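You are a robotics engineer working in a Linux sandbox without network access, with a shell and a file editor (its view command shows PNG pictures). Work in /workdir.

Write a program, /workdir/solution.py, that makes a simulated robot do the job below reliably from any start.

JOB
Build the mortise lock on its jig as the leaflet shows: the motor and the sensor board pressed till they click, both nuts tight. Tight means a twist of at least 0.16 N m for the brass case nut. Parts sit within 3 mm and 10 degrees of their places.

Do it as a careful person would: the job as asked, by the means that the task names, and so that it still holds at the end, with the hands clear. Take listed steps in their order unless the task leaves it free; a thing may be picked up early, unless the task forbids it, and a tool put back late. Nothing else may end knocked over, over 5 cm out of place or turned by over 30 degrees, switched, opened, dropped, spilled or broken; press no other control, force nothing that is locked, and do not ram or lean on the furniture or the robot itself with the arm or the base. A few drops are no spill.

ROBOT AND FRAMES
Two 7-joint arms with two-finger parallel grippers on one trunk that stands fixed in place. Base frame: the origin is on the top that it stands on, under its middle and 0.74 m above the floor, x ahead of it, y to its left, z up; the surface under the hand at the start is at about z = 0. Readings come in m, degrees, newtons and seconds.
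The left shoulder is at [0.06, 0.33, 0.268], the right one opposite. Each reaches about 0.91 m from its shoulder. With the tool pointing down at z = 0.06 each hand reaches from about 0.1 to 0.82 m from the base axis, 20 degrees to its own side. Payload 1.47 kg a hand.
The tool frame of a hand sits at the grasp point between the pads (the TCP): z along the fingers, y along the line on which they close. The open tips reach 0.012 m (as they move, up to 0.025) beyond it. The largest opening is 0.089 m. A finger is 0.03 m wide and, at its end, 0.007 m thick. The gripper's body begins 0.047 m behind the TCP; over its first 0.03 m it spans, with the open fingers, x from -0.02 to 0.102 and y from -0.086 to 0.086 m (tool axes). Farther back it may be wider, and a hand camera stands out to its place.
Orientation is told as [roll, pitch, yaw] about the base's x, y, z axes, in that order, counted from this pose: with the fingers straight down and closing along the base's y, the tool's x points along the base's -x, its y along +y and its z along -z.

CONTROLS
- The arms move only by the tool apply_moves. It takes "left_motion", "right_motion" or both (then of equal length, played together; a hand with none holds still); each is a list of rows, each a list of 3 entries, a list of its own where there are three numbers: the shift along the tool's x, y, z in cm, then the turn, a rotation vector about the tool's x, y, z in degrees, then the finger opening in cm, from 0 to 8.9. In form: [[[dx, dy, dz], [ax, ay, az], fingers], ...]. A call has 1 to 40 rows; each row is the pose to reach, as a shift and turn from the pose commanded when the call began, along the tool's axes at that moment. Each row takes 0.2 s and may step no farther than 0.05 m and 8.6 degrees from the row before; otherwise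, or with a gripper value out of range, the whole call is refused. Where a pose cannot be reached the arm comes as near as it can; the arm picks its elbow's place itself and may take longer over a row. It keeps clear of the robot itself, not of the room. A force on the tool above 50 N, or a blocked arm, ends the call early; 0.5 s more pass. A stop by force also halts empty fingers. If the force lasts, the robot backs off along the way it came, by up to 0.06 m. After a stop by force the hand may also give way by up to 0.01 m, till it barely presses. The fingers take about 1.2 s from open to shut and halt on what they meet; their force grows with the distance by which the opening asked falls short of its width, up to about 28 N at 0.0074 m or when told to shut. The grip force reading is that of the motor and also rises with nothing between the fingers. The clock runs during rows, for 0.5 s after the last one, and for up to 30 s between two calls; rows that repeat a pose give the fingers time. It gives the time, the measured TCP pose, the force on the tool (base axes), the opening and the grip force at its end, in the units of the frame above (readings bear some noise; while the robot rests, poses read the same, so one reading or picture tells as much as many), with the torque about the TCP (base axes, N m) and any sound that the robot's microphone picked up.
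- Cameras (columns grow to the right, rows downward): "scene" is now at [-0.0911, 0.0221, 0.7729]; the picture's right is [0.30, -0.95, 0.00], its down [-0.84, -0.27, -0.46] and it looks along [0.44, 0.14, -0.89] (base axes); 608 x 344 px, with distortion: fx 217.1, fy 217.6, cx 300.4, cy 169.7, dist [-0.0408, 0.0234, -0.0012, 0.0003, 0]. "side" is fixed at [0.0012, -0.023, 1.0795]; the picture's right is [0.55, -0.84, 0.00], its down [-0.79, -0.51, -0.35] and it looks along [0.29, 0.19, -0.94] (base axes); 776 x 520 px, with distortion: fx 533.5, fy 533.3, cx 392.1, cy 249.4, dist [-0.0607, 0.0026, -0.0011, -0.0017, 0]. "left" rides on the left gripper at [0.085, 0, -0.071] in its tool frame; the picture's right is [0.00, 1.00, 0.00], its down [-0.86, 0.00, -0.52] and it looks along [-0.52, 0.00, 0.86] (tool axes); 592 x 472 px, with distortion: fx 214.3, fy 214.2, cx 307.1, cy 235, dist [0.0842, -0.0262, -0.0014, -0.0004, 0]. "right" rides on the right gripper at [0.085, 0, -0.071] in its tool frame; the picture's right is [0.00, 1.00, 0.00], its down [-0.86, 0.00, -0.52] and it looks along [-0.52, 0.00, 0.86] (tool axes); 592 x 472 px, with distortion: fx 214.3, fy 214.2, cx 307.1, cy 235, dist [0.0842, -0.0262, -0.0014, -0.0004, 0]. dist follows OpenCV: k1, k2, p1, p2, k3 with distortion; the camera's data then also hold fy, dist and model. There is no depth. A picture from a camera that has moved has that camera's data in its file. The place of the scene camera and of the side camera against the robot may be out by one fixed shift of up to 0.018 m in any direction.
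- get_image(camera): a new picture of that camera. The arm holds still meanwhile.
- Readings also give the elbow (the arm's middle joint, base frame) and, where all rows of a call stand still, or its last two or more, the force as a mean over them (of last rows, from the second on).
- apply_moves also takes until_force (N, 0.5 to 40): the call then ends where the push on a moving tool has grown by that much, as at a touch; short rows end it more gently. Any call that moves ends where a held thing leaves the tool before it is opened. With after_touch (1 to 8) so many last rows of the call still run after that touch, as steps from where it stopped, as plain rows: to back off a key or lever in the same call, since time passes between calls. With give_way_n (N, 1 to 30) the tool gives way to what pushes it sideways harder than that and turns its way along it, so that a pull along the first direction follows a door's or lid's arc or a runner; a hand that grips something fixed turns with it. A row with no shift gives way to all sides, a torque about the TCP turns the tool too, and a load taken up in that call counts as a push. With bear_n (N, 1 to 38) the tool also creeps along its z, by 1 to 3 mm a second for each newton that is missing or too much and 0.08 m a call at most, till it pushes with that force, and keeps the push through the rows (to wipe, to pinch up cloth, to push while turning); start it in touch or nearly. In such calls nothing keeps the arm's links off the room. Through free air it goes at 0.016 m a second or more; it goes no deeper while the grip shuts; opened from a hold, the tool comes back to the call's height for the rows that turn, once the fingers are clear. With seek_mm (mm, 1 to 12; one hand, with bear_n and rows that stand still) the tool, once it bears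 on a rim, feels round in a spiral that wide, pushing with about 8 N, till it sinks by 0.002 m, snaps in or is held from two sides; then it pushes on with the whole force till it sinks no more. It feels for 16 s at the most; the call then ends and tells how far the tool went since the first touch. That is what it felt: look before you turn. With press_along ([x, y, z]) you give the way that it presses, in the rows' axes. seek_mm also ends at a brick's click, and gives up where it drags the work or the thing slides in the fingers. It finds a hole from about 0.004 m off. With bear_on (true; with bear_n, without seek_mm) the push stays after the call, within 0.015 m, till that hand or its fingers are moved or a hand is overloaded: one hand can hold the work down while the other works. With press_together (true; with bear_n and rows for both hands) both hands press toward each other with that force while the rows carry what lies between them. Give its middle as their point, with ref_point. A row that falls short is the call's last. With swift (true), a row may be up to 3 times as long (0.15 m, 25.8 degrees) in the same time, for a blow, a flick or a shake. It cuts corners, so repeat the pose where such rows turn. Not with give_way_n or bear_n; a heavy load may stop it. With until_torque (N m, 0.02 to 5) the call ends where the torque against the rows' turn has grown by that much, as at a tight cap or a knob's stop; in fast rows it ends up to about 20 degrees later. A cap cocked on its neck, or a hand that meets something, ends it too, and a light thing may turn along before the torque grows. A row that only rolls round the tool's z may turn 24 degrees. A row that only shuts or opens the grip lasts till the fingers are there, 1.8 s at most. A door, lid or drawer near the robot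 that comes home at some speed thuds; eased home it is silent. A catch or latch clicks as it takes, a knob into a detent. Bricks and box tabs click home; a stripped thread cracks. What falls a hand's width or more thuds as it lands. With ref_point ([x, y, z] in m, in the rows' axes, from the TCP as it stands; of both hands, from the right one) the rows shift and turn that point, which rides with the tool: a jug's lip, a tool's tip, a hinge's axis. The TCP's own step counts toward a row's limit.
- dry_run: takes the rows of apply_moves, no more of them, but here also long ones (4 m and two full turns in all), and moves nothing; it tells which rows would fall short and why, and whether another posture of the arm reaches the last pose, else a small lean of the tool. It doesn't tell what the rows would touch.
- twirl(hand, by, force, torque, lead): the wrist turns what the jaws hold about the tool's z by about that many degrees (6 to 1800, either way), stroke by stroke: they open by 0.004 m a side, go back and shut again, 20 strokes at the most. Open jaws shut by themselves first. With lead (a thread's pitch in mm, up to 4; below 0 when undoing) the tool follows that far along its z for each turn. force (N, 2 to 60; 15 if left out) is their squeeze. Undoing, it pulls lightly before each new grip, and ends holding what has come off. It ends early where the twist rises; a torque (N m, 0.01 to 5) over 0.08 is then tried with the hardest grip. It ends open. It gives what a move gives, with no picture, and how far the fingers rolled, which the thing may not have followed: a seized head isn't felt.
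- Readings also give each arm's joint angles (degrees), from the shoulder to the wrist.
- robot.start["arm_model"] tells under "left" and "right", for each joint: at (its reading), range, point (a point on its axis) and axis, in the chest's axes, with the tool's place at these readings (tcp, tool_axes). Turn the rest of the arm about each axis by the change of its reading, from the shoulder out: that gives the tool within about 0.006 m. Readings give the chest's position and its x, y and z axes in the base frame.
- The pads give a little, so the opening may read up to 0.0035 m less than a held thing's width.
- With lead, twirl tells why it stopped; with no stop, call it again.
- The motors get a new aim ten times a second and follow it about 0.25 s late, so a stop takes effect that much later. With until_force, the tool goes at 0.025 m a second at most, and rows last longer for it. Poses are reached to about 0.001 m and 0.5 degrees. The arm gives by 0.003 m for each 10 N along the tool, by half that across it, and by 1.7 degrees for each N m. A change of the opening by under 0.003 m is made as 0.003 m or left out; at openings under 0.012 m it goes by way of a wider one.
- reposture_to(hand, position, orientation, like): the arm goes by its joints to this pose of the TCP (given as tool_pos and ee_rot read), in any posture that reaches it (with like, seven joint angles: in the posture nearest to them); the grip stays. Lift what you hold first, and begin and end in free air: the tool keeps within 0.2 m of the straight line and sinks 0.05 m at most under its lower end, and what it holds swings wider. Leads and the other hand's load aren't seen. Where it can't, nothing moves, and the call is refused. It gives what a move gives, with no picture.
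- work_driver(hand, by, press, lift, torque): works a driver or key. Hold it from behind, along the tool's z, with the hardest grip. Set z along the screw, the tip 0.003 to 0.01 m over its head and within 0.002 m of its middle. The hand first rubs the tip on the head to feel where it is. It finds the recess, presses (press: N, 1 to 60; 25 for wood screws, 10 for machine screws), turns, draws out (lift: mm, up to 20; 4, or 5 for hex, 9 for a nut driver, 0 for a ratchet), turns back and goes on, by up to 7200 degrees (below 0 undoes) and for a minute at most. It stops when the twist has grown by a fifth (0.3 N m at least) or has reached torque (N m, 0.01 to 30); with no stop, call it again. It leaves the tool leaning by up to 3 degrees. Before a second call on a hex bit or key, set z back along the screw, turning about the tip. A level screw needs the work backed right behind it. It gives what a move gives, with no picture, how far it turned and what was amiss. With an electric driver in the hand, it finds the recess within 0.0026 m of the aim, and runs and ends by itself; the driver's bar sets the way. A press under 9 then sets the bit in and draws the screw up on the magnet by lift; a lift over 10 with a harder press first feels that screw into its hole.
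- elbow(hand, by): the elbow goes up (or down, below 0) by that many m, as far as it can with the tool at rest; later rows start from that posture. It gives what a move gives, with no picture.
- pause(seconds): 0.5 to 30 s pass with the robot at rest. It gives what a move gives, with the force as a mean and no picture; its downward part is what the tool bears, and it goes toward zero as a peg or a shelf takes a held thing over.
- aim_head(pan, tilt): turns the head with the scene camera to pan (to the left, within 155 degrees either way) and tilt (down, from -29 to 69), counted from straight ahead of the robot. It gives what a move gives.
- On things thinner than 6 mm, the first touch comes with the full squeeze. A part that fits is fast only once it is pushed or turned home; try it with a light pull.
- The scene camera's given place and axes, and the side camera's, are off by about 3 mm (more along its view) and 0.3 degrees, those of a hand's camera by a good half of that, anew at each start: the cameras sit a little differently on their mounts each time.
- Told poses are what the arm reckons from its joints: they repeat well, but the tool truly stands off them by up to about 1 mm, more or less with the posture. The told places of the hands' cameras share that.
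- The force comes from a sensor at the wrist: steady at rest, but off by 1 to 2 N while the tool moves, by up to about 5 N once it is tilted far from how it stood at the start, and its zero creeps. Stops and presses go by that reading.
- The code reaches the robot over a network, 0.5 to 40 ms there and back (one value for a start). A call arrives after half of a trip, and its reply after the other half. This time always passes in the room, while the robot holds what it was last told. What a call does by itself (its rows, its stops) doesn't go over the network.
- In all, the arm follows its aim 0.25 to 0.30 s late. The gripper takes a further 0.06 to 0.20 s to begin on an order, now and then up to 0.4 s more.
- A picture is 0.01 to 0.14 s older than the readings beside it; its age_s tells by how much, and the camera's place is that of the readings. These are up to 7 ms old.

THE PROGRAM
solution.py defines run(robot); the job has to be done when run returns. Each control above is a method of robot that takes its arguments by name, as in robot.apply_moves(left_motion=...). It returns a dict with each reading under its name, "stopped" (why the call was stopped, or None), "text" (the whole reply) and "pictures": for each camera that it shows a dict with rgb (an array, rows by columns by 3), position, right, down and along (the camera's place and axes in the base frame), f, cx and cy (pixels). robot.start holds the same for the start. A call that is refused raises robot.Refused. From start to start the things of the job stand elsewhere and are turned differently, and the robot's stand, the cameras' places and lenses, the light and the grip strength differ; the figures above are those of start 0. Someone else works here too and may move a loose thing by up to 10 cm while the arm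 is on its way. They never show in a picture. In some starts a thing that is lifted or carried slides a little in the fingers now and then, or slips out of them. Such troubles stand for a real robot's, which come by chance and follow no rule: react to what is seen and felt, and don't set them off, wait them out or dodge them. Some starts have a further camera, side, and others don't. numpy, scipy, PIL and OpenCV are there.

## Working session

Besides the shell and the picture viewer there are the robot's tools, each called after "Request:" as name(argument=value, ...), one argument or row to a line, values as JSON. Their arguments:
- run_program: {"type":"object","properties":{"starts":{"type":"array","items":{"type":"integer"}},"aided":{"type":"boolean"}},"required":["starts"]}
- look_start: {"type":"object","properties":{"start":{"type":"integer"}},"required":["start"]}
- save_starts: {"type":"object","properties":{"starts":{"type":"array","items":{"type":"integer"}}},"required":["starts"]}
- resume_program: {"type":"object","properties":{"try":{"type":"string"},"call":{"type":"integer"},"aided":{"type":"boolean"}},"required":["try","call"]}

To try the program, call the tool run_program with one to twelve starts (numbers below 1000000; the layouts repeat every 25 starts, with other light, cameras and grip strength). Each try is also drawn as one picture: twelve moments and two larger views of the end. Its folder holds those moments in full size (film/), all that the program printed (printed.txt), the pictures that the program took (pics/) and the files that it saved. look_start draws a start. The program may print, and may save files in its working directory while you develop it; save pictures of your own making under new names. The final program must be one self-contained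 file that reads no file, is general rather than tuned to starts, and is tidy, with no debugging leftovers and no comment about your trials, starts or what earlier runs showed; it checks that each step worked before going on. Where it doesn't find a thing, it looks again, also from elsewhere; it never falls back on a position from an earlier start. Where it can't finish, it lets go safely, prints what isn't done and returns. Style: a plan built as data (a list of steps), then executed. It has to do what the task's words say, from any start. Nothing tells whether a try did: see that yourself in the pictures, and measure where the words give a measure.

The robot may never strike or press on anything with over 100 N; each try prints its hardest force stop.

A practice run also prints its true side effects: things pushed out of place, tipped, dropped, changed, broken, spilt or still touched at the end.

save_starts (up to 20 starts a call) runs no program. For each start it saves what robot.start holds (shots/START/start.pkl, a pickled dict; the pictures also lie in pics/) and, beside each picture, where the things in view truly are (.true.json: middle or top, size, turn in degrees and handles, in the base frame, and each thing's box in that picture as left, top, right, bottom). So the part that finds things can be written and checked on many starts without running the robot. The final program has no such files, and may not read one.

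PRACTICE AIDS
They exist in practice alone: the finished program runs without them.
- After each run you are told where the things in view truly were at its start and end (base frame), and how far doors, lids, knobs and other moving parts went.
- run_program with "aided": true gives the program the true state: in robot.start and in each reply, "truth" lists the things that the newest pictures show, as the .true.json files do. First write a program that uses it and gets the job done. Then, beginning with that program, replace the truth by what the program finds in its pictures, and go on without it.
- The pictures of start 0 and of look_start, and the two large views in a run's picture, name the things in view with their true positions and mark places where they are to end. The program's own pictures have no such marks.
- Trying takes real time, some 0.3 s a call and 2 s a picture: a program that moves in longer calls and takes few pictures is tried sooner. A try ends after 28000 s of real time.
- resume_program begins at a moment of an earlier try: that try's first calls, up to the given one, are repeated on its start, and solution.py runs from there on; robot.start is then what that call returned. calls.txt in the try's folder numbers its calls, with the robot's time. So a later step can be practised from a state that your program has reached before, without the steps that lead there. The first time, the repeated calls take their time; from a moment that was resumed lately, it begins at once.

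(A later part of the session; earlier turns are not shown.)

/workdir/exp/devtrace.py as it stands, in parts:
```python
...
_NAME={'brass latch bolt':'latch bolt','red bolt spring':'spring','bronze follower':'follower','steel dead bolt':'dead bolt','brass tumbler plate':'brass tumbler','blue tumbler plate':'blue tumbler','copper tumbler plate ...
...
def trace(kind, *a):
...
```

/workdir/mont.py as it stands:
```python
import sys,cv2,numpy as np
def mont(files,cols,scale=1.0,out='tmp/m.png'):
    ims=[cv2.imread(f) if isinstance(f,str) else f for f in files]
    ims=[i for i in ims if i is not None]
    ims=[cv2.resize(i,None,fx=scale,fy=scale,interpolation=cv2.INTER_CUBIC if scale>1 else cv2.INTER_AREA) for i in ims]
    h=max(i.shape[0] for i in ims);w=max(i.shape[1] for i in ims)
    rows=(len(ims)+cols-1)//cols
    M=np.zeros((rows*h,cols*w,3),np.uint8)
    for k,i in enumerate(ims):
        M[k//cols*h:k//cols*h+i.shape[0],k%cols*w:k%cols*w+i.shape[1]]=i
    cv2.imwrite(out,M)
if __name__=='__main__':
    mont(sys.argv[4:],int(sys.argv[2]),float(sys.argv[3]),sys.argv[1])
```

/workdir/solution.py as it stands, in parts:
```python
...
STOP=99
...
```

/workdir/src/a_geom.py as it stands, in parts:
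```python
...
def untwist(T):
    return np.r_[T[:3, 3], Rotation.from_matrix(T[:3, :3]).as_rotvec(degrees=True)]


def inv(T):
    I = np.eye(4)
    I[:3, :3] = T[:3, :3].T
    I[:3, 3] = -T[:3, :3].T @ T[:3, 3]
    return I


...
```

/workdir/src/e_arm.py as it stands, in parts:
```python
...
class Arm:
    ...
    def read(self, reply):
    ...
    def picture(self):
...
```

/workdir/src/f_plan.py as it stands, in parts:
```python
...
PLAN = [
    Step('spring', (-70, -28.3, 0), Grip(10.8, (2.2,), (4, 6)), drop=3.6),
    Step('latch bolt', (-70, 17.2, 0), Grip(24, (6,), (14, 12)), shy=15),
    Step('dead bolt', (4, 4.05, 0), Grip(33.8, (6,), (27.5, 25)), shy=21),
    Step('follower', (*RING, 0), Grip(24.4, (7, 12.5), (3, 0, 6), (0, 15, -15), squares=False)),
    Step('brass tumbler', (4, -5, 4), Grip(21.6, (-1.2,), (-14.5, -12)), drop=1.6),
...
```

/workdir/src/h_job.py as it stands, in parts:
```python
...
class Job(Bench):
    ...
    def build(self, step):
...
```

```bash
cd /workdir && cat src/h_job.py exp/devtrace.py build.py tr.sh rv.py
```

```text
# ---------------------------------------------------------------- carrying out the steps

@dataclass
class Way:
    """How a part is to be taken."""
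    cost: float
    arm: Arm
    tool: np.ndarray            # the tool in the part's frame as it lies
    width: float
    opening: float
    squares: bool = False
    turn: float = 0.0           # the part's turn from how it lies to how it is seated, where it is symmetric


def tightness(gap):
    return np.inf if gap < 0.2 else 2.0 / min(gap, 5.0) - 0.4


class Job(Bench):
    def straddle(self, part, tool, width):
        """The cost of bringing the open fingers down around a part, and the opening for it."""
        tools = [tool] if tool[2, 2] < -0.99 else [tool @ pose(z=-back) for back in (0, 25, 60)]
        return min((tightness(self.room(self.arms[0], tools, width + spare, [part]) - 0.5) + cost, width + spare)
                   for spare, cost in ((10, 0), (5, 0.6)))

    def ways(self, step, part):
        """The ways in which the hand fits both around the part and into the lock, the best first."""
        grip, ways = step.grip, []
        seat = self.jig.pose @ pose(*step.seat) @ pose(z=step.drop)
        for rank, tool in grip.tools():
            rank += 0.3 * (apply(inv(tool), part.shape.centre)[0] < -3)
            takes, sets = [], []
            for turn in np.arange(0, 360, part.period or 15):
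                there, here = (T @ pose(yaw=turn) @ tool for T in (seat, part.pose))
                sets.append((there, tightness(self.room(self.arms[0], [there], grip.width + 4, [part])), turn))
                takes.append((here, *self.straddle(part, here, grip.width), turn))
            for arm in self.arms:
                best = [sorted((cost + arm.strain(T), *rest) for T, cost, *rest in options)[:2] for options in (takes, sets)]
                for (cost, opening, turn), (more, seat_turn) in itertools.product(*best):
                    ways.append(Way(rank + cost + more, arm, pose(yaw=turn) @ tool, grip.width, opening,
                                    grip.squares, seat_turn - turn))
        return sorted((way for way in ways if way.cost < np.inf), key=lambda way: way.cost)

    def rough_ways(self, part):
        """Ways to take a part that only serve to move it, the best first."""
        options = [(cost + arm.strain(part.pose @ tool), arm, tool, width)
                   for cost, tool, width in pinches(part.shape) for arm in self.arms]
        ways = []
        for cost, arm, tool, width in sorted((o for o in options if o[0] < np.inf), key=lambda o: o[0]):
            more, opening = self.straddle(part, upright(part.pose) @ tool, width)
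            if more < np.inf:
                ways.append(Way(cost + more, arm, tool, width, opening))
            if len(ways) == 60:
                break
        return sorted(ways, key=lambda way: way.cost)

    def choose(self, part, ways, seat=None):
        """The first of the ways that the arm can follow, or None."""
        for way in ways[:30]:
            self.take_turn(way.arm)
            here = upright(part.pose) @ way.tool
            stops = [aloft(here, 110), raised(here, 30), here, pose(z=30) @ here]
            if seat is not None:
                there = self.jig.pose @ pose(*seat, way.turn) @ way.tool
                stops += [raised(there, 60), there]
            if way.arm.reaches(stops):
                trace('way', way, here, stops[-1])
                return way
        return None

    def two_looks(self, arm, tool, rise):
        """Pictures from straight over a pose and from just before it; the hand ends over the pose."""
        near = self.lifted(arm, tool, arm.span, rise)
        options = (self.lifted(arm, near @ pose(x, y), arm.span, 0) for x, y in ((-65, 0), (-20, 50), (-20, -50)))
        far = next((T for T in options if arm.strain(T) < np.inf and arm.reaches([near, T, near])), raised(near, 50))
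        return self.look(arm, far, near)

    def take(self, part, way):
        """Looks at a part closely and grips it; tells whether it was where the way was planned for."""
        arm = way.arm
        arm.set_gap(way.opening)
        if not self.see(part, self.two_looks(arm, part.pose @ way.tool, 30)):
            return False
        goal = upright(part.pose) @ way.tool
        over = raised(goal, arm.aim[2, 3] - goal[2, 3])
        if arm.feel(over, raised(goal, 6), step=4) or arm.feel(goal):
            if arm.tool[2, 3] > goal[2, 3] + 1.5:
                raise Setback(f'the fingers met something over the {part.name}')
            arm.go(raised(arm.aim, 1.5))
        arm.set_gap(0)
        trace('gripped', arm, way.width)
        if not max(way.width - 4, 2) < arm.opening < way.width + 2:
            raise Setback(f'the {part.name} is not rightly between the fingers')
        # The pads centre the part, and square it if it has flat sides.
        slip = untwist(inv(goal) @ arm.tool)
        hold = inv(way.tool @ pose(slip[0], 0, slip[2], 0 if way.squares else slip[5]))
        arm.held, arm.hold, arm.width = part, hold, max(way.width, arm.opening)
        self.see_held(arm, arm.picture(), [0.3, 0.3, 0.1, 0.1, 0.1, 1.5 if part.period else 0])
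        rest = arm.aim
        arm.go(pose(z=8) @ rest, step=4)
        arm.go(self.lifted(arm, pose(z=30) @ rest, arm.span, 0, 10), step=15)
        return True

    def spots(self, arm):
        """Places of bare mat with room around them, the nearest to the held part first."""
        part, here = arm.held, (arm.aim @ arm.hold)[:2, 3]
        radius = norm(part.shape.points[:, :2], axis=1).max()
        distances = cdist(self.bare[:, :2], [arm.base, *COLUMNS.values()])
        spots = self.bare[(self.bare[:, 2] > radius + 14) & (distances[:, 0] < 560) & (distances.min(1) > 240), :2]
        spots = spots[spots[:, 0] > arm.base[0] + 50]
        rings = np.concatenate([disc(0, 0, r) for r in np.linspace(0, 1, 5)])
        for thing in self.known(part):
            points = (spots[:, None] + rings * (radius + (80 if thing.tall else 16))).reshape(-1, 2)
            spots = spots[thing.clearance(level(points, 1.0)).reshape(-1, len(rings)).min(1) > 4]
        return sorted(spots, key=lambda xy: norm(xy - here))

    def set_down(self, arm, step=None):
        """Lays the held part on a free spot, turned so that it is easily taken for its step."""
        part, now = arm.held, arm.aim @ arm.hold
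        for xy in self.spots(arm)[:40:4]:
            swing, options = arm.polar(xy)[1] - arm.polar(now[:2, 3])[1], []
            for turn in (0, 35, -35, 70, -70):
                part.pose = pose(*xy, 0, yaw_of(now) + swing + turn)
                tool = part.pose @ inv(arm.hold)
                cost = abs(turn) / 70 + arm.strain(tool) + self.straddle(part, tool, arm.width)[0]
                if cost < np.inf and step and part.period:
                    cost += min((way.cost for way in self.ways(step, part)), default=20)
                options.append((cost, turn, tool))
            for cost, _, tool in sorted(options, key=lambda option: option[0]):
                if cost < np.inf and arm.reaches([pose(z=30) @ tool, tool, raised(tool, 30)]):
                    self.travel(arm, self.lifted(arm, pose(z=30) @ tool, arm.span, 0))
                    arm.feel(pose(z=25) @ tool, pose(z=6) @ tool, step=4) or arm.feel(pose(z=-1) @ tool)
                    trace('note', 'laid', untwist(arm.tool @ arm.hold))
                    if arm.tool[2, 3] < tool[2, 3] + 3:
                        self.let_go(arm)
                        part.pose = pose(*part.pose[:2, 3], 0, yaw_of(part.pose))
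                        return
                    arm.go(pose(z=30) @ tool)
                    break
        raise Setback(f'there is no place for the {part.name}')

    def see_held(self, arm, view, prior):
        """Measures the held part's pose; the prior is given in the tool's axes."""
        middle = apply(arm.hold, (arm.held.shape.low + arm.held.shape.high) / 2) * [0, 0, 1]
        pivot, camera = pose(*middle), inv(view.pose) @ view.tool

        def hold(x):
            return pivot @ twist(x) @ inv(pivot) @ arm.hold

        fit = fit_edges(arm.held.shape, [view], lambda x: [camera @ hold(x)], np.maximum(prior, 1e-3), 4)
        fit.pose = view.tool @ hold(fit.x)
        trace('held', arm, view, fit)
        arm.hold = hold(fit.x)
        return fit

    def put(self, step, part, way):
        """Carries the held part to its seat and lets it go there."""
        arm = way.arm

        def tool_for(dx, dy, height):
            seat = self.jig.pose @ pose(step.seat[0] + dx, step.seat[1] + dy, height, way.turn)
            return upright(seat) @ inv(arm.hold)

        low, arm.heard = step.seat[2] + step.drop, ''
        views = self.two_looks(arm, tool_for(0, 0, low), POST_TOP + 6 - low)
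        self.see_jig(views)
        self.see_held(arm, views[-1], [0.3, 0.1, 0.3, 0.1, 1.0, 0.2 if part.period else 0])
        top = (inv(self.jig.pose) @ arm.aim @ arm.hold)[2, 3]
        for dx, dy in ((0, 0), (0, 0), (0.8, 0), (-0.8, 0), (0, -0.8), (0, 0.8)):
            shy = -1.3 if step.shy else 0
            stops = [tool_for(dx, dy + shy, top)]
            if step.shy:
                stops += [tool_for(dx, dy + shy, step.shy + 2), tool_for(dx, dy, step.shy)]
            for force in (5, 10):
                touched = arm.feel(*stops, tool_for(dx, dy, low - (0 if step.drop else 2)), force=force)
                at, stops = untwist(inv(self.jig.pose) @ arm.tool @ arm.hold), []
                trace('lowered', arm, step, touched, at)
                if at[2] < low + 1.5 or step.finish in ('screw', 'plug'):
                    break
            if step.finish in ('screw', 'plug') or at[2] < low + (3 if step.finish == 'press' else 1.5):
                break
            top = max(at[2] + 4, (step.shy or 0) + 2)
            arm.go(raised(arm.aim, top - at[2]))
        else:
            raise Setback(f'the {part.name} does not go into its seat')
        if step.finish == 'screw':
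            self.screw(arm)
        if step.finish == 'plug':
            self.plug(arm)
        self.let_go(arm)
        part.pose = self.jig.pose @ pose(*step.seat, way.turn)
        if step.finish == 'press':
            self.press(arm, part)

    def let_go(self, arm):
        arm.held.pose, arm.held = arm.tool @ arm.hold, None
        arm.set_gap(arm.width + 4.5)
        arm.go(raised(arm.aim, 6), step=3)
        arm.go(self.lifted(arm, arm.aim, arm.span, 26), step=15)

    def press(self, arm, part):
        """Presses on a part with the shut fingers, harder and harder, until it clicks."""
        over = arm.aim
        arm.set_gap(0)
        top = raised(over, part.pose[2, 3] + part.shape.high[2] + tip_reach(0) - over[2, 3])
        arm.feel(raised(top, 8), step=4) or arm.feel(raised(top, -3))
        trace('note', 'press touch', arm.tool[2, 3] - top[2, 3], arm.force)
        touch = arm.aim
        while 'snap' not in arm.heard and arm.force[2] < 45 and arm.aim[2, 3] > top[2, 3] - 20:
            arm.push(raised(arm.aim, -np.clip((47 - arm.force[2]) / 3.3, 0.6, 3)))
            if arm.reply['stopped']:
                break
        trace('note', 'pressed', arm.tool[2, 3] - top[2, 3], arm.force, arm.heard)
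        arm.go(raised(touch, 3), step=4)
        arm.feel(raised(top, -3))
        trace('note', 'press touch after', arm.tool[2, 3] - top[2, 3], arm.force)
        arm.go(over)

    def screw(self, arm):
        arm.read(self.robot.twirl(hand=arm.side, by=1800, force=15, torque=0.25, lead=1.0))
        trace('note', 'twirled', untwist(inv(self.jig.pose) @ arm.tool @ arm.hold), arm.reply['text'])
        arm.aim, arm.gap = arm.tool, arm.opening

    def plug(self, arm):
        arm.play([arm.aim] * 10, bear_n=8, seek_mm=3)
        trace('note', 'plugged', untwist(inv(self.jig.pose) @ arm.tool @ arm.hold), arm.reply['text'])
        arm.aim = arm.tool

    def check(self, arm, step, part):
        """Tells from pictures whether a part sits in its seat, and notes how."""
        arm.set_gap(max(arm.gap, 50))
        near = arm.aim
        views = self.look(arm, near, self.lifted(arm, near @ pose(x=-65), arm.span, 0))
        fit = fit_pose(part.shape, views, part.pose, [1, 1, 1, 2, 2, 3 if part.period else 0], 5)
        self.fitted[part] = inv(self.jig.pose) @ fit.pose
        self.see_jig(views)
        self.fitted[part], part.pose = inv(self.jig.pose) @ fit.pose, fit.pose
        trace('check', step, part, views, fit, untwist(self.fitted[part]))
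        return True

    def recover(self):
        """Empties the working hand and draws it back into free air."""
        arm = self.working
        if arm.held and arm.opening < arm.width - 4:
            arm.held.pose, lost, arm.held = arm.tool @ arm.hold, arm.held, None
            lost.lose()
        if not arm.held:
            arm.set_gap(max(arm.gap, arm.opening + 5))
        arm.go(self.lifted(arm, arm.aim, arm.span, 30), step=8)
        if arm.held:
            self.set_down(arm)

    def attempt(self, step, part):
        """Brings a part a stage nearer to its seat; tells whether it sits there."""
        if part.pose is None:
            self.hunt(part)
        way = self.choose(part, self.ways(step, part), step.seat)
        if way is None:
            way = self.choose(part, self.rough_ways(part))
            if way is None:
                raise Setback(f'there is no way to take the {part.name}')
            if self.take(part, way):
                self.set_down(way.arm, step)
            return False
        if not self.take(part, way):
            return False
        self.put(step, part, way)
        return self.check(way.arm, step, part)

    def build(self, step):
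        part = next(t for t in self.things if t.name == step.part and t not in self.fitted)
        for attempt in range(6):
            trace('step', self, step, attempt)
            try:
                if self.attempt(step, part):
                    return
            except Setback as setback:
                trace('note', 'SETBACK', setback)
                self.recover()
        raise Setback(f'the {part.name} is not fitted')


def run(robot):
    job = Job(robot)
    job.survey()
    for step in PLAN:
        job.build(step)
    job.travel(job.working, PARKED[job.working.side])


# ---- development only
import time as _time, pickle as _pickle, os as _os
np.set_printoptions(precision=2, suppress=True, linewidth=220)
_log = open('trace.txt', 'w'); _S = dict(calls=0, pics=0, crops=[], step='survey', truth={}, n=0, t=0)
_NAME={'brass latch bolt':'latch bolt','red bolt spring':'spring','bronze follower':'follower','steel dead bolt':'dead bolt','brass tumbler plate':'brass tumbler','blue tumbler plate':'blue tumbler','copper tumbler plate':'copper tumbler','large white gear':'white gear','small black gear':'black gear','yellow spacer sleeve':'sleeve','mortise case cover':'cover','square handle bar':'bar','brass case nut':'nut','worm drive motor':'motor','bolt sensor board':'sensor board'}
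class _Robot:
    def __init__(s, r): s._r = r; s.start = r.start; s.Refused = r.Refused
    def __getattr__(s, k):
        f = getattr(s._r, k)
        def call(**kw):
            d = f(**kw); _S['calls'] += 1
            if 't' in d: _S['t'] = d['t']
            if d.get('truth'): _S['truth'] = d['truth']
            extra = {a: b for a, b in d.items() if a not in s.start and a not in ('truth',) and 'mean force' not in a and 'stopped in row' not in a and 'joints allow' not in a and 'out of reach' not in a}
            if extra and k not in ('get_image', 'dry_run'): _p('   extra', k, str(extra)[:300])
            return d
        return call
def _p(*a): print(f"[{_S['calls']} {_S['t']:.0f}s]", *a, file=_log, flush=True)
def _u(T): u = untwist(T); return np.r_[u[:3], tilt_of(T), yaw_of(T)]
def _h(T): p, y, l = split(T); return np.r_[p, y, norm(l)]
def _crop(view, shape, T, text, size=260, pad=14):
    C = inv(view.pose) @ T; s = Sites(view, shape, C, 2.0, spacing=3.0); uv = view.project(apply(C, shape.points))
    x0, y0 = np.clip(uv.min(0) - pad, 0, [view.width - 8, view.height - 8]).astype(int); x1, y1 = np.clip(uv.max(0) + pad, [x0 + 8, y0 + 8], [view.width, view.height]).astype(int)
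    k = size / max(x1 - x0, y1 - y0); im = cv2.resize(view.rgb[y0:y1, x0:x1, ::-1].astype(np.uint8), None, fx=k, fy=k, interpolation=cv2.INTER_CUBIC)
    for p in s.uv:
        q = (p - [x0, y0] + 0.5) * k - 0.5; cv2.circle(im, (int(q[0] * 16), int(q[1] * 16)), 10, (255, 0, 255), -1, cv2.LINE_AA, 4)
    out = np.zeros((size + 2, size + 2, 3), np.uint8); out[:im.shape[0], :im.shape[1]] = im
    cv2.putText(out, f'{view.index} {text}', (3, 12), 0, 0.4, (0, 255, 255), 1, cv2.LINE_AA); _S['crops'].append(out)
def _flush():
    c = _S['crops']
    if c:
        c += [c[0] * 0] * (-len(c) % 7); cv2.imwrite(f"fit_{_S['n']:02d}_{_S['step'].replace(' ', '_')}.jpg", np.vstack([np.hstack(c[i:i + 7]) for i in range(0, len(c), 7)]), [1, 92])
    _S['crops'] = []; _S['n'] += 1
def _true(name, T):
    best = None
    for t in _S['truth']:
        if _NAME.get(t['name']) == name:
            sh = SHAPES[name]; c = apply(T, (sh.low + sh.high) / 2); e = np.r_[c - 1000 * np.array(t['centre']), wrap(yaw_of(T) - t['yaw']), t['tilt']]
            if best is None or norm(e[:2]) < norm(best[:2]): best = e
    return '' if best is None else f'err {best}'
_views = []
def trace(kind, *a):
    if kind == 'picture':
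        v = a[0]; _S['pics'] += 1; v.index = _S['pics']
        _views.append(dict(index=v.index, side=v.arm.side, tool=v.tool, told=v.told, mount=v.arm.mount, span=v.arm.span, opening=v.arm.opening, held=v.arm.held and v.arm.held.name, hold=v.arm.hold, focal=v.focal, centre=v.centre, dist=v.dist, truth=_S['truth'], step=_S['step']))
        _pickle.dump(_views, open('views.pkl', 'wb'))
    elif kind == 'play':
        arm, n, guard, stopped, miss = a
        if stopped or norm(miss[:3]) > 1.5 or _os.environ.get('ALL') or True: _p('  play', arm.side, n, guard or '', (stopped or '')[:110].replace(": the force on the tool changed by as much as was asked; the commanded pose now lies on the row's line", ' TOUCH')[:90], _h(arm.tool), 'miss', miss[[0, 1, 2, 5]], 'F', arm.force, f'w {arm.opening:.1f}')
    elif kind == 'dry':
        if 'short' in a[1]: _p('  dry', a[1][:200].replace('\n', ' '))
    elif kind == 'candidate': _p('   cand', a[0], np.array(a[1:4]), a[4][[0, 1, 5]])
    elif kind in ('found', 'refound', 'hunted'): _p(kind, a[0].name, a[1] and (round(float(a[1].match), 2), _u(a[1].pose)))
    elif kind == 'calibrated': _p(kind, a[0].side, a[1].x[6:], round(a[1].match, 2), untwist(a[2]))
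    elif kind == 'see':
        part, views, fit, colour = a; _p('see', part.name, f'm {fit.match:.2f} c {colour:.2f}', _u(fit.pose), 'd', fit.x, _true(part.name, fit.pose))
        for v in views: _crop(v, part.shape, fit.pose, 'see')
    elif kind == 'held':
        arm, v, fit = a; _p('held', f'm {fit.match:.2f} n {fit.length:.0f}', fit.x, _true(arm.held.name, fit.pose)); _crop(v, arm.held.shape, fit.pose, 'held', pad=30)
    elif kind == 'jig':
        shape, views, fit = a; _p('jig', f'm {fit.match:.2f}', untwist(fit.pose)); _crop(views[-1], shape, fit.pose, 'jig')
    elif kind == 'way':
        way, here, there = a; _p('way', way.arm.side, f'cost {way.cost:.2f} open {way.opening:.1f}', _h(here), _h(there))
    elif kind == 'gripped': _p('gripped', f'{a[0].opening:.1f} of {a[1]}', a[0].force, a[0].reply[a[0].side + '_grip_force'])
    elif kind == 'lowered': _p('lowered', a[2], a[3] - np.r_[a[1].seat, 0, 0, 0], a[0].force)
    elif kind == 'check':
        step, part, views, fit, u = a; _p('check', part.name, f'm {fit.match:.2f}', u - np.r_[step.seat, 0, 0, 0], _true(part.name, fit.pose))
        for v in views: _crop(v, part.shape, fit.pose, 'check', pad=30)
    elif kind == 'step':
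        job, step, attempt = a; _flush(); _S['step'] = step.part; _p('=====', PLAN.index(step), step.part, attempt, f'cpu {_time.process_time():.0f}')
        r = job.robot; job.robot = None
        for arm in job.arms: arm.robot = None
        state = dict(calls=_S['calls'], pics=_S['pics'], index=PLAN.index(step), job={k: v for k, v in job.__dict__.items() if k not in ('things', 'fixed', 'jig', 'tray', 'fitted', 'arms', 'working')}, fixed=[t.__dict__ for t in job.fixed], things=[t.__dict__ for t in job.things], fitted={job.things.index(t): T for t, T in job.fitted.items()}, arms=[{k: v for k, v in arm.__dict__.items() if k != 'held'} for arm in job.arms], working=job.working and job.arms.index(job.working))
        _pickle.dump(state, open(f"state_{_S['calls']:04d}.pkl", 'wb')); job.robot = r
        for arm in job.arms: arm.robot = r
    else: _p(kind, *[str(x).replace('\n', ' | ') for x in a])
_run = run
def run(robot):
    robot = _Robot(robot)
    try:
        if RESUME:
            st = _pickle.load(open(RESUME, 'rb')); job = Job(robot); _S['calls'] = st['calls']
            job.__dict__.update({k: v for k, v in st['job'].items() if k != 'robot'})
            job.fixed = [Thing(**d) for d in st['fixed']]
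            for t, d in zip(job.things, st['things']): t.__dict__.update(d)
            for arm, d in zip(job.arms, st['arms']): arm.__dict__.update({k: v for k, v in d.items() if k != 'robot'})
            job.fitted = {job.things[i]: T for i, T in st['fitted'].items()}; job.working = None if st['working'] is None else job.arms[st['working']]
            for step in PLAN[st['index']:STOP]: job.build(step)
            job.travel(job.working, PARKED[job.working.side])
        else:
            del PLAN[STOP:]; _run(robot)
    except Exception:
        import traceback; _p(traceback.format_exc()); print(traceback.format_exc()[-600:])
    _flush(); _p('end', f'cpu {_time.process_time():.0f}')
import sys,glob,re
src=''.join(open(f).read() for f in sorted(glob.glob('/workdir/src/*.py')))
if sys.argv[1]=='final':
    src=re.sub(r'^ *trace\(.*\)\n','',src,flags=re.M)
else:
    kw=dict(a.split('=') for a in sys.argv[2:])
    src+=f"\nRESUME={kw.get('resume')!r}\nSTOP={kw.get('stop',99)}\n"+open('/workdir/exp/devtrace.py').read()
compile(src,'solution.py','exec');open('/workdir/solution.py','w').write(src);print(len(src.splitlines()),'lines')
#!/bin/bash
# usage: tr.sh RUN [from-pattern] [lines] [all]
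f=$(ls -d /workdir/runs/$1*|head -1)/trace.txt
awk -v p="${2:-=====}" '$0~p{f=1} f' $f | if [ -z "$4" ]; then grep -v " cand \|found\|play" ; else grep -v " cand \|found"; fi | awk '!(/ dry / && prev) {print} {prev=/ dry /}' | sed 's/  */ /g; s/np.float64//g; s/array//g' | cut -c1-${W:-190} | head -${3:-60}
from dev import *
import json,os
class A: pass
def load_views(run):
    d=glob.glob(f'/workdir/runs/{run}*')[0];meta=pickle.load(open(d+'/views.pkl','rb'))
    fs=[f for f in sorted(glob.glob(d+'/pics/*.png'),key=lambda f:int(os.path.basename(f).split('_')[0])) if not os.path.basename(f).startswith('000') and ('left' in f or 'right' in f)]
    V=[None]
    for m,f in zip(meta,fs[len(fs)-len(meta):] if len(fs)>len(meta)+1 else fs):
        j=json.load(open(f[:-4]+'.json'));j['rgb']=cv2.imread(f)[:,:,::-1];v=View(j);v.told=m['told'];v.focal=m['focal'];v.centre=m['centre'];v.dist=m['dist']
        v.m=m;v.file=f;v.index=m['index'];v.tool=m['tool'];v.pose=v.told@m['mount'];v.arm=A();v.arm.held=None;v.arm.side=m['side']
        v.free[int(v.centre[1]+0.73*v.focal[1]):]=0
        for fg in finger_poses(m['span'] if m['held'] else m['opening']): cover_up(v,v.free,FINGER_SHAPE,v.tool@fg,5 if np.allclose(m['mount'],np.eye(4)) else 1)
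        V.append(v)
    return V
def bgr(v): return v.rgb[:,:,::-1].astype(np.uint8)
class FakeRobot:
    def __init__(s): s.start=pickle.load(open('/workdir/shots/0/start.pkl','rb'))
def load_job(path):
    st=pickle.load(open(path,'rb'));job=Job(FakeRobot())
    job.__dict__.update({k:v for k,v in st['job'].items() if k!='robot'})
    job.fixed=[Thing(**d) for d in st['fixed']]
    for t,d in zip(job.things,st['things']): t.__dict__.update(d)
    for arm,d in zip(job.arms,st['arms']): arm.__dict__.update({k:v for k,v in d.items() if k!='robot'})
    job.fitted={job.things[i]:T for i,T in st['fitted'].items()};job.working=None if st['working'] is None else job.arms[st['working']]
    return job,PLAN[st['index']]
def gaps(job,tool,opening,apart=()):
    sk=hand_skin(opening);P=apply(tool,sk[:,:3]);out=[]
    for t in job.known(*apart):
        g=t.clearance(P)-sk[:,3]
        if g.min()<6: out.append((t.name,round(float(g.min()),1),sk[g.argmin(),:3].round(0).tolist()))
    return out
```

```bash
cd /workdir && ls runs/014_start1 | head -80; ls runs/014_start1/pics | tail -40; ./tr.sh 014 "===== 14 nut 0" 50 all; sed -n '650,668p' runs/014_start1/calls.txt | cut -c1-400
```

```text
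calls.txt
film
film.png
fit_01_sensor_board.jpg
fit_02_motor.jpg
fit_03_black_gear.jpg
fit_04_white_gear.jpg
fit_05_sleeve.jpg
fit_06_sleeve.jpg
fit_07_cover.jpg
fit_08_nut.jpg
fit_09_nut.jpg
fit_10_nut.jpg
fit_11_nut.jpg
fit_12_nut.jpg
fit_13_nut.jpg
pics
printed.txt
solution.py
state_0371.pkl
state_0418.pkl
state_0464.pkl
state_0501.pkl
state_0536.pkl
state_0572.pkl
state_0607.pkl
state_0642.pkl
state_0663.pkl
state_0680.pkl
state_0696.pkl
state_0712.pkl
state_0728.pkl
trace.txt
views.pkl
716_left.json
716_left.png
720_left.json
720_left.png
727_left.json
727_left.png
730_left.json
730_left.png
734_left.json
734_left.png
738_left.json
738_left.png
744_left.json
744_left.png
747_left.json
747_left.png
750_left.json
750_left.png
754_left.json
754_left.png
760_left.json
760_left.png
763_left.json
763_left.png
766_left.json
766_left.png
770_left.json
770_left.png
776_left.json
776_left.png
779_left.json
779_left.png
783_left.json
783_left.png
787_left.json
787_left.png
793_left.json
793_left.png
796_left.json
796_left.png
[642 683s] ===== 14 nut 0 cpu 18
[643 683s] way left cost 1.50 open 33.6 [197.98 67.56 35.93 90. 0. ] [338.37 205.44 73.73 30.31 0.15]
[647 688s] play left 13 [197.9 132.7 66.8 89.9 0. ] miss [-0.14 0.08 -0.87 0.1 ] F [ 0.1 -0.4 -0.1] w 33.5
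[651 691s] play left 3 [198. 67.1 65.3 90. 0.1] miss [ 0.46 -0.02 0.63 -0. ] F [-0.4 -0.3 0. ] w 33.5
[652 691s] see nut m 0.70 c 0.99 [198.4 67.73 0.6 0.12 -0. ] d [-0.01 -0.11 0.6 0.12 -0. 0. ] err [-0.6 -0.29 0.6 56. 0. ]
[653 693s] play left 7 {'until_force': 4.0} [198.2 68.1 42.8 90. 0. ] miss [-0.37 0.2 -0.28 -0. ] F [-0.2 -0.2 0.2] w 33.5
[654 694s] play left 5 {'until_force': 4.0} [198.3 67.6 36.9 90. 0. ] miss [ 0.13 0.1 -0.38 -0. ] F [-0.1 -0.6 0.2] w 33.5
[655 696s] gripped 24.0 of 23.6 [-0.1 -0.5 0.3] 28.0
[656 696s] held m 0.58 n 150 [ 0.37 0.49 0.05 0.01 0. -0. ] err [-0.19 -0.65 0.55 56. 0. ]
[657 697s] play left 3 [198.3 68. 45.1 90. 0. ] miss [-0.31 0.07 -0.46 -0. ] F [-0.1 -0.5 -0.6] w 24.0
[658 698s] play left 3 [198.1 68.2 66.5 90. 0. ] miss [-0.51 0.27 0.14 -0. ] F [-0.2 -0.6 -0.6] w 24.0
[661 700s] play left 10 stopped in row 5 (left hand): the held thing left the tool; the commanded pose is now the [291.8 113.4 92.4 65.8 0.41] miss [151.95 -55.55 3.94 -35.49] F [ 0. -0.5 -0
[661 700s] note SETBACK the nut left the fingers
[663 702s] play left 5 [292. 113.5 122.2 65.9 0.41] miss [ 0.03 -0.09 0.2 -0.1 ] F [-0.1 -0.5 0. ] w 4.0
[663 702s] ===== 14 nut 1 cpu 19
[665 704s] play left 4 [290.9 113.3 219.9 86.9 0.14] miss [-0.12 0.2 0.1 -0.08] F [ 0. -0.9 0.3] w 4.0
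[668 707s] play left 14 [ 291. 113.3 219.9 -173.2 0.22] miss [-0.08 -0.14 0.1 0.02] F [ 0. -0.4 0.1] w 4.0
[671 708s] way left cost 1.42 open 33.6 [120.52 75.86 35.93 90. 0. ] [338.37 205.44 73.73 30.31 0.15]
[675 714s] play left 14 [120.5 140.2 65.4 89.8 0.3] miss [0.66 0.02 0.53 0.2 ] F [ 0. -0.5 0.2] w 34.0
[679 716s] play left 3 [120.2 74.8 66.4 89.8 0. ] miss [ 1.06 0.32 -0.47 0.2 ] F [-0.2 -0.2 0.3] w 34.0
[680 716s] see nut m 0.28 c 0.86 [119.57 78.27 -0.83 0.12 0. ] d [ 0.06 0.16 -0.83 0.11 0.06 -0. ] err [-3.42 0.26 -3.83 99. 90. ]
[680 716s] ===== 14 nut 2 cpu 20
[682 719s] play left 13 [120.3 76.4 516.2 53.4 0.2] miss [-0.3 0.5 -0.2 -0. ] F [-0.1 -0.5 0. ] w 34.0
[685 722s] play left 14 [121. 76.4 219.7 153.5 0.3] miss [ 0.19 -0.69 0.3 -0.1 ] F [ 0.1 -0.3 0.3] w 34.0
[688 723s] way left cost 1.41 open 33.6 [122.83 77.66 35.93 90. 0. ] [338.37 205.44 73.73 30.31 0.15]
[691 727s] play left 9 [123.1 142.3 66.2 90.1 0.14] miss [ 0.36 -0.27 -0.27 -0.1 ] F [ 0.8 -0.4 0.1] w 34.0
[695 729s] play left 3 [123.1 77.2 65.8 90.2 0.14] miss [ 0.46 -0.27 0.13 -0.2 ] F [ 0. -0.4 0.2] w 34.0
[696 729s] see nut m 0.27 c 0.89 [120.16 77.78 -0.28 0.04 0. ] d [ 0.04 -0. -0.28 -0.03 -0.02 0. ] err [-2.84 -0.21 -3.28 99. 90. ]
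[696 729s] ===== 14 nut 3 cpu 22
[698 732s] play left 13 [121.9 77.9 516.7 54. 0.1] miss [ 0.35 0.89 -0.7 -0.02] F [ 0. -0.7 -0.1] w 34.0
[701 736s] play left 14 [123.1 78.4 219.9 154.1 0.2] miss [-0.08 -0.78 0.1 -0.12] F [ 0. -0.4 0.3] w 34.0
[704 736s] way left cost 1.41 open 33.6 [123.56 76.83 35.93 90. 0. ] [338.37 205.44 73.73 30.31 0.15]
[707 740s] play left 10 [122.8 142.2 66.2 90. 0.1] miss [-0.37 0.76 -0.27 -0. ] F [-0.2 -0.5 0.3] w 34.0
[711 742s] play left 3 [123.7 76.2 65.5 90.1 0. ] miss [ 0.63 -0.14 0.43 -0.1 ] F [ 0.1 -0.3 -0.2] w 34.0
[712 742s] see nut m 0.29 c 0.89 [120.18 77.84 -0.34 0.05 0. ] d [ 0.02 0.05 -0.34 0.05 0.01 0. ] err [-2.82 -0.16 -3.34 99. 90. ]
[712 742s] ===== 14 nut 4 cpu 23
[714 746s] play left 13 [123.2 77.1 515.9 53.8 0. ] miss [-0.01 0.45 0.1 0.29] F [ 0. -0.5 0.3] w 34.0
[717 749s] play left 14 [123.8 76.6 219.8 154.2 0.1] miss [ 0.32 0.1 0.2 -0.11] F [ 0. -0.3 0.2] w 34.0
[720 750s] way left cost 1.41 open 33.6 [123.33 76.9 35.93 90. 0. ] [338.37 205.44 73.73 30.31 0.15]
[723 753s] play left 10 [123.6 142.6 65.6 90. 0.36] miss [-0.7 -0.27 0.33 0. ] F [ 0.2 -0.6 0.1] w 34.0
[727 756s] play left 3 [123.2 76.2 66.2 90.1 0.1] miss [ 0.7 0.13 -0.27 -0.1 ] F [ 0.1 -0.4 0.1] w 34.0
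[728 756s] see nut m 0.27 c 0.89 [120.46 77.4 -0.28 0.08 0. ] d [ 0.02 0.05 -0.28 -0.04 -0.06 0. ] err [-2.55 -0.6 -3.28 99. 90. ]
[728 756s] ===== 14 nut 5 cpu 25
[730 759s] play left 13 [122.6 76.4 516.3 53.9 0.22] miss [ 0.83 0.3 -0.3 0.15] F [-0.2 -0.5 0.1] w 34.0
[733 762s] play left 14 [123.3 76.5 219.6 153.8 0.14] miss [0.14 0.37 0.4 0.25] F [-0.2 -0.5 0.3] w 34.0
[736 763s] way left cost 1.41 open 33.6 [123.47 76.88 35.93 90. 0. ] [338.37 205.44 73.73 30.31 0.15]
[739 767s] play left 9 [123.5 142.3 65.7 89.9 0.14] miss [-0.42 -0.03 0.23 0.1 ] F [ 0. -0.7 0. ] w 34.0
[743 769s] play left 3 [123.2 76. 65.9 89.9 0.14] miss [0.88 0.27 0.03 0.1 ] F [ 0. -0.3 0.1] w 34.0
[744 769s] see nut m 0.28 c 0.90 [120.34 77.77 -0.89 0.05 -0. ] d [ 0.26 0.25 -0.89 0.05 -0.02 0. ] err [-2.66 -0.24 -3.89 99. 90. ]
[744 769s] Traceback (most recent call last):
650 689.5 s dry_run
651 690.7 s apply_moves
652 690.7 s get_image
653 692.8 s apply_moves
654 694.4 s apply_moves
655 695.7 s apply_moves
656 695.7 s get_image
657 696.9 s apply_moves
658 698.1 s apply_moves
659 698.1 s dry_run
660 698.2 s dry_run
661 699.6 s apply_moves
662 700.5 s apply_moves
663 702.1 s apply_moves
664 702.1 s dry_run
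665 703.5 s apply_moves
666 703.5 s get_image
667 703.5 s dry_run
668 706.9 s apply_moves
```

View /workdir/runs/014_start1/film.png

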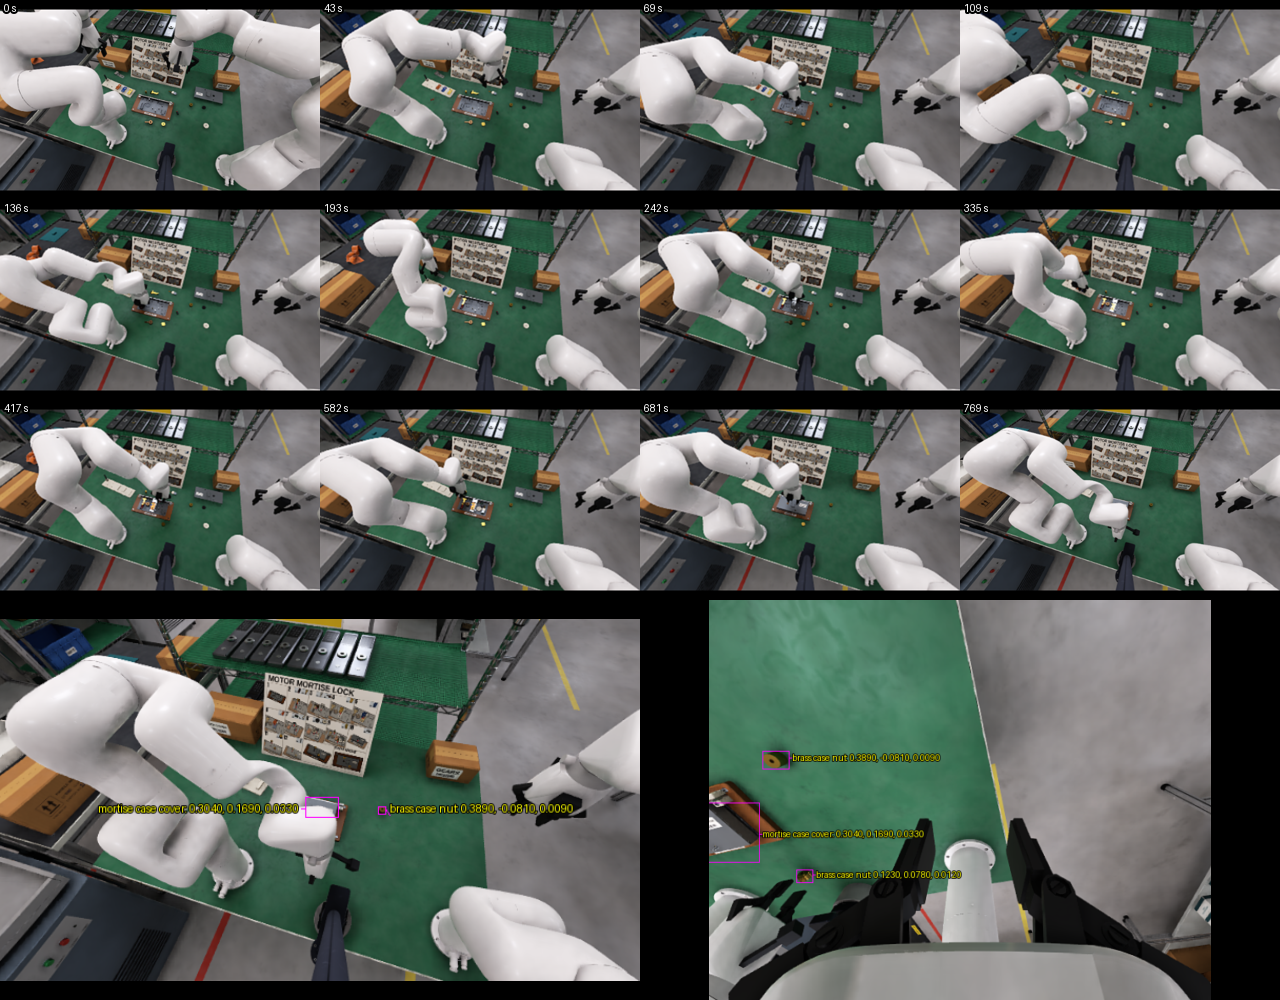

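```bash
cd /workdir && cat runs/014_start1/printed.txt | cut -c1-600; for r in runs/0*; do echo -n "$r: "; grep -c "left the fingers" $r/trace.txt 2>/dev/null | tr '\n' ' '; grep -c "gripped" $r/trace.txt 2>/dev/null; done; cat dev.py; cat lay.py lay2.py
```

```text
Traceback (most recent call last):
  File "solution.py", line 1559, in run
    for step in PLAN[st['index']:STOP]: job.build(step)
                                        ~~~~~~~~~^^^^^^
  File "solution.py", line 1458, in build
    raise Setback(f'the {part.name} is not fitted')
<run_path>.Setback: the nut is not fitted

runs/002_start0: runs/003_start0: runs/004_start0: runs/005_start8: runs/006_start1: runs/006_start7: runs/006_start8: runs/006_start9: runs/007_start1: 0 0
runs/008_start1: 0 2
runs/009_start1: runs/010_start1: 0 1
runs/011_start1: runs/012_start1: 0 8
runs/013_start1: 0 9
runs/014_start1: 1 8
import glob,pickle
for f in sorted(glob.glob('/workdir/src/*.py')): exec(compile(open(f).read(),f,'exec'))
from mont import mont
JIG=SHAPES['jig']
TR=[]
def trace(*a): TR.append(a)
np.set_printoptions(precision=2,suppress=True,linewidth=200)
def draw(view,shape,T,scale=3,pad=25,sites=True,roi=None,size=None):
    C=inv(view.pose)@T
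    s=Sites(view,shape,C,2.0,spacing=3.0)
    uv=view.project(apply(C,shape.points))
    x0,y0=np.maximum(uv.min(0)-pad,0).astype(int);x1,y1=np.minimum(uv.max(0)+pad,[view.width,view.height]).astype(int)
    if roi: x0,y0,x1,y1=roi
    if size: scale=size/max(x1-x0,y1-y0,1)
    if x1-x0<2 or y1-y0<2: return np.zeros((10,10,3),np.uint8)
    im=cv2.resize(view.rgb[y0:y1,x0:x1,::-1].astype(np.uint8),None,fx=scale,fy=scale,interpolation=cv2.INTER_CUBIC)
    if sites:
        for p in s.uv:
            q=(p-[x0,y0]+0.5)*scale-0.5
            cv2.circle(im,(int(q[0]*16),int(q[1]*16)),16,(255,0,255),-1,cv2.LINE_AA,4)
    return im
def static_mask(rgbs):
    sd=np.std(np.array(rgbs,np.float32),0).mean(2); mean=np.mean(rgbs,(0,3))
    m=(np.max(rgbs,(0,3))<95); m[405:]=1
    m=cv2.dilate(cv2.morphologyEx(m.astype(np.uint8),cv2.MORPH_CLOSE,np.ones((25,25))),np.ones((9,9)))
    return (1-m).astype(np.uint8)
def model_fit(build,params,views,T0,poseprior,fixed=(),sig=1.5,iters=(5,3,2,2,2),perview=(0.15,0.05),verbose=True):
    """joint fit of model parameters, object pose and small per-view corrections"""
    names=[k for k in params if k not in fixed];P=dict(params);T=T0.copy();nv=len(views);D=np.zeros((nv,6));Tt=np.zeros(6)
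    for width in iters:
        shape=Shape(build(P));n=len(names)+6+6*nv
        dV=[(np.concatenate([p.points for p in build({**P,k:P[k]+0.02})])-shape.points) for k in names]
        Js=[];S=[]
        for vi,v in enumerate(views):
            C=twist(D[vi])@inv(v.pose)@T
            s=Sites(v,shape,C,width);S.append(s);J=np.zeros((len(s.t),n))
            for k,dv in enumerate(dV):
                dp=dv[shape.i[s.edge]]*(1-s.t[:,None])+dv[shape.j[s.edge]]*s.t[:,None]
                if np.any(dp): J[:,k]=((v.project(apply(C,s.points+dp))-s.uv)*s.normal).sum(1)/0.02
            for k,d in enumerate(0.02*np.eye(6)):
                J[:,len(names)+k]=s.shift(C@twist(d))/0.02
                J[:,len(names)+6+6*vi+k]=s.shift(twist(d)@C)/0.02
            Js.append(J)
        J=np.concatenate(Js);off=np.concatenate([s.offset for s in S]);st=np.concatenate([s.strength for s in S]);ln=np.concatenate([s.length for s in S])
        prior=np.r_[[sig]*len(names),np.maximum(poseprior,1e-3),([perview[0]]*3+[perview[1]]*3)*nv]
        cur=np.r_[[P[k]-params[k] for k in names],Tt,D.ravel()];x=np.zeros(n)
        for sigma in np.geomspace(width/2,0.55,8):
            miss=off-(J@x)[:,None];like=st*np.exp(-0.5*(miss/sigma)**2);share=like/(like.sum(1,keepdims=True)+0.25);w=ln/5/sigma**2
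            H=(J.T*w*share.sum(1))@J+np.diag(prior**-2.)
            x=x+np.linalg.solve(H,J.T@(w*(share*miss).sum(1))-(x+cur)/prior**2)
        for k,nm in enumerate(names):P[nm]+=x[k]
        T=T@twist(x[len(names):len(names)+6]);Tt+=x[len(names):len(names)+6];D+=x[len(names)+6:].reshape(nv,6)
    sd=np.sqrt(np.diag(np.linalg.inv(H)))
    match=(st*np.exp(-0.5*(miss/0.7)**2)).max(1)@ln/ln.sum()
    if verbose:
        print('match',round(match,3),'pose',untwist(T))
        print(', '.join(f'{k}={P[k]:.2f}'+(f'(±{sd[i]:.1f})' if sd[i]>0.12 else '') for i,k in enumerate(names)))
    return P,T,D
from rv import *
from surv import NAME,tpose
def truth(k):
    tr={}
    for f in sorted(glob.glob(f'/workdir/shots/{k}/pics/*.true.json')):
        for t in json.load(open(f))['things']:
            if t['name'] in NAME: tr[(t['name'],tuple(t['centre']))]=tpose(t)
    return list(tr.values())
def job_of(k):
    job=Job(FakeRobot());tr=truth(k)
    by={}
    for n,T in tr: by.setdefault(n,[]).append(T)
    for t in job.things:
        if by.get(t.name): t.pose=by[t.name].pop()
    T={t.name:t for t in job.things}
    T['jig'].pose=pose(304,169.5,15,-90);T['large carton'].pose=pose(644,599,0,-92);T['small carton'].pose=pose(650,-300,0,-90);T['leaflet'].pose=pose(615,165,0,-90)
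    if T['blue tumbler'].pose is not None:
        b=T['blue tumbler'].pose;bar=T['bar'].pose
        T['tray'].pose=pose(*b[:2,3],0,yaw_of(b))@pose(-45,0)
    return job
def plot(job,s=0.6,extra=()):
    im=np.full((int(900*s),int(1300*s),3),60,np.uint8)
    def px(P): return np.c_[(820-P[:,1])*s,(780-P[:,0])*s].astype(np.int32)
    col={'':(200,200,200),'black':(0,0,0),'grey':(130,130,130),'steel':(190,190,190),'white':(255,255,255),'print':(230,230,230),'brass':(40,170,210),'yellow':(0,230,250),'bronze':(40,80,130),'orange':(30,110,220),'card':(80,140,190),'red':(0,0,230),'blue':(230,80,0),'green':(0,160,0)}
    for t in job.known():
        for p in t.shape.solids: cv2.fillConvexPoly(im,cv2.convexHull(px(apply(t.pose,p.points))),col[p.colour])
    for P,c in extra: cv2.polylines(im,[cv2.convexHull(px(P))],True,c,1)
    return im
if __name__=='__main__':
    ims=[]
    for k in range(12):
        job=job_of(k);out=[];ex=[]
        for step in PLAN:
            part=[t for t in job.things if t.name==step.part and t not in job.fitted][0]
            if part.pose is not None:
                w=job.ways(step,part)
                ok=[x for x in w if min(norm((part.pose@x.tool)[:2,3]-a.base) for a in job.arms)>205]
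                if not ok or ok[0].cost>5: out.append((step.part,part.pose[:2,3].round().tolist(),round(ok[0].cost,1) if ok else None,len(w)));ex.append((apply(part.pose,level(disc(0,0,40),0)),(0,0,255) if not ok else (0,255,255)))
            job.fitted[part]=pose(*step.seat);part.old=part.pose;part.pose=job.jig.pose@pose(*step.seat)
        for p in job.fitted:p.pose=p.old
        print(k,out);im=plot(job,0.5,ex);cv2.putText(im,str(k),(5,20),0,0.7,(255,255,255),2);ims.append(im)
    mont(ims,3,1,'tmp/m.png')
from lay import *
import time
for k,names in ((0,['motor']),(1,['dead bolt']),(2,['latch bolt','follower']),(3,['spring','latch bolt','black gear','nut']),(4,['motor']),(5,['spring','latch bolt']),(7,['spring','latch bolt']),(8,['follower']),(9,['spring','motor']),(10,['black gear']),(11,['dead bolt'])):
    job=job_of(k)
    for n in names:
        for part in [t for t in job.things if t.name==n]:
            t=time.time();w=job.ways([s for s in PLAN if s.part==n][0],part);r=job.rough_ways(part)
            print(k,n,part.pose[:2,3].round(),'fine',w and round(w[0].cost,1),'rough',len(r),[(round(x.cost,1),x.arm.side[0],round(x.width),round(x.opening-x.width),round(norm(split(x.tool)[2]))) for x in r[:3]],round(time.time()-t,1))
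```

```bash
cd /workdir && python - <<'E'
import re
s=open('exp/devtrace.py').read()
s=s.replace("_run = run\n","_run = run\nif HOOK: exec(open(HOOK).read())\n")
s=s.replace("            for step in PLAN[st['index']:STOP]: job.build(step)","            if 'hook' in globals(): hook(job)\n            for step in PLAN[st['index']:STOP]: job.build(step)")
open('exp/devtrace.py','w').write(s)
s=open('build.py').read()
s=s.replace("""STOP={kw.get('stop',99)}\\n\"""","""STOP={kw.get('stop',99)}\\nHOOK={kw.get('hook')!r}\\n\"""")
open('build.py','w').write(s)
E
cat > exp/h_nut.py <<'E'
def hook(job):
    a,b=[t for t in job.things if t.name=='nut']
    a.pose,b.pose=b.pose,a.pose
def _tr(name):
    return [(np.array(t['centre'])*1000,t['yaw'],t['tilt']) for t in _S['truth'] if _NAME.get(t['name'])==name]
def screw(self, arm):
    for k in range(8):
        arm.read(self.robot.twirl(hand=arm.side, by=360, force=15, torque=0.25, lead=1.0))
        trace('note', 'twirled', untwist(inv(self.jig.pose) @ arm.tool @ arm.hold), arm.reply['text'][:700] if k<2 or arm.reply['stopped'] else arm.reply['text'][:200], arm.force)
        arm.picture(); trace('note',_tr('nut'))
        if arm.reply['stopped']: break
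    arm.aim, arm.gap = arm.tool, arm.opening
Job.screw=screw
E
python build.py dev resume=/workdir/runs/014_start1/state_0642.pkl hook=/workdir/exp/h_nut.py stop=15
```

```text
1568 lines
```

Request:
resume_program(
  try="014_start1",
  call=642,
  aided=true,
)

```text
start 1: the program ran to its end; ended at 957 s after 60 calls; force stops 0; side effects: none; picture: runs/015_start1/film.png
truly, at the start (base frame, m): brass latch bolt middle [0.419, 0.195, 0.009], turned -1.0 degrees; red bolt spring middle [0.281, 0.47, 0.006], turned -143.0 degrees; bronze follower middle [0.186, 0.162, 0.01], turned -75.0 degrees; steel dead bolt middle [0.516, 0.524, 0.009], turned -18.0 degrees; brass tumbler plate middle [0.373, 0.371, 0.018], turned -101.0 degrees; blue tumbler plate middle [0.382, 0.422, 0.018], turned -101.0 degrees; copper tumbler plate middle [0.392, 0.473, 0.018], turned -101.0 degrees; large white gear middle [0.266, -0.197, 0.008], turned 164.0 degrees; small black gear middle [0.397, -0.172, 0.008], turned 51.0 degrees; yellow spacer sleeve middle [0.187, 0.495, 0.01], turned 151.0 degrees; yellow spacer sleeve middle [0.408, 0.256, 0.01], turned -7.0 degrees; mortise case cover middle [0.505, -0.193, 0.014], turned 89.0 degrees; square handle bar middle [0.433, 0.592, 0.04], turned -101.0 degrees; brass case nut middle [0.199, 0.068, 0.009], turned -56.0 degrees; brass case nut middle [0.389, -0.081, 0.009], turned -87.0 degrees; worm drive motor middle [0.458, 0.065, 0.008], turned -12.0 degrees
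truly, at the end (base frame, m): brass latch bolt middle [0.322, 0.24, 0.024], turned -90.0 degrees; red bolt spring middle [0.276, 0.24, 0.021], turned 91.0 degrees; bronze follower middle [0.304, 0.219, 0.025], turned -90.0 degrees; steel dead bolt middle [0.308, 0.166, 0.024], turned -91.0 degrees; brass tumbler plate middle [0.299, 0.168, 0.021], turned -90.0 degrees; blue tumbler plate middle [0.299, 0.168, 0.025], turned -90.0 degrees; copper tumbler plate middle [0.299, 0.168, 0.029], turned -90.0 degrees; large white gear middle [0.293, 0.124, 0.023], turned 118.0 degrees; small black gear middle [0.318, 0.108, 0.023], turned -159.0 degrees; yellow spacer sleeve middle [0.266, 0.141, 0.025], turned 44.0 degrees; yellow spacer sleeve middle [0.34, 0.206, 0.025], turned 9.0 degrees; mortise case cover middle [0.505, -0.193, 0.014], turned 89.0 degrees; square handle bar middle [0.433, 0.592, 0.04], turned -101.0 degrees; brass case nut middle [0.199, 0.068, 0.009], turned -56.0 degrees; brass case nut middle [0.339, 0.206, 0.044], turned -135.0 degrees; worm drive motor middle [0.297, 0.091, 0.023], turned -91.0 degrees
```

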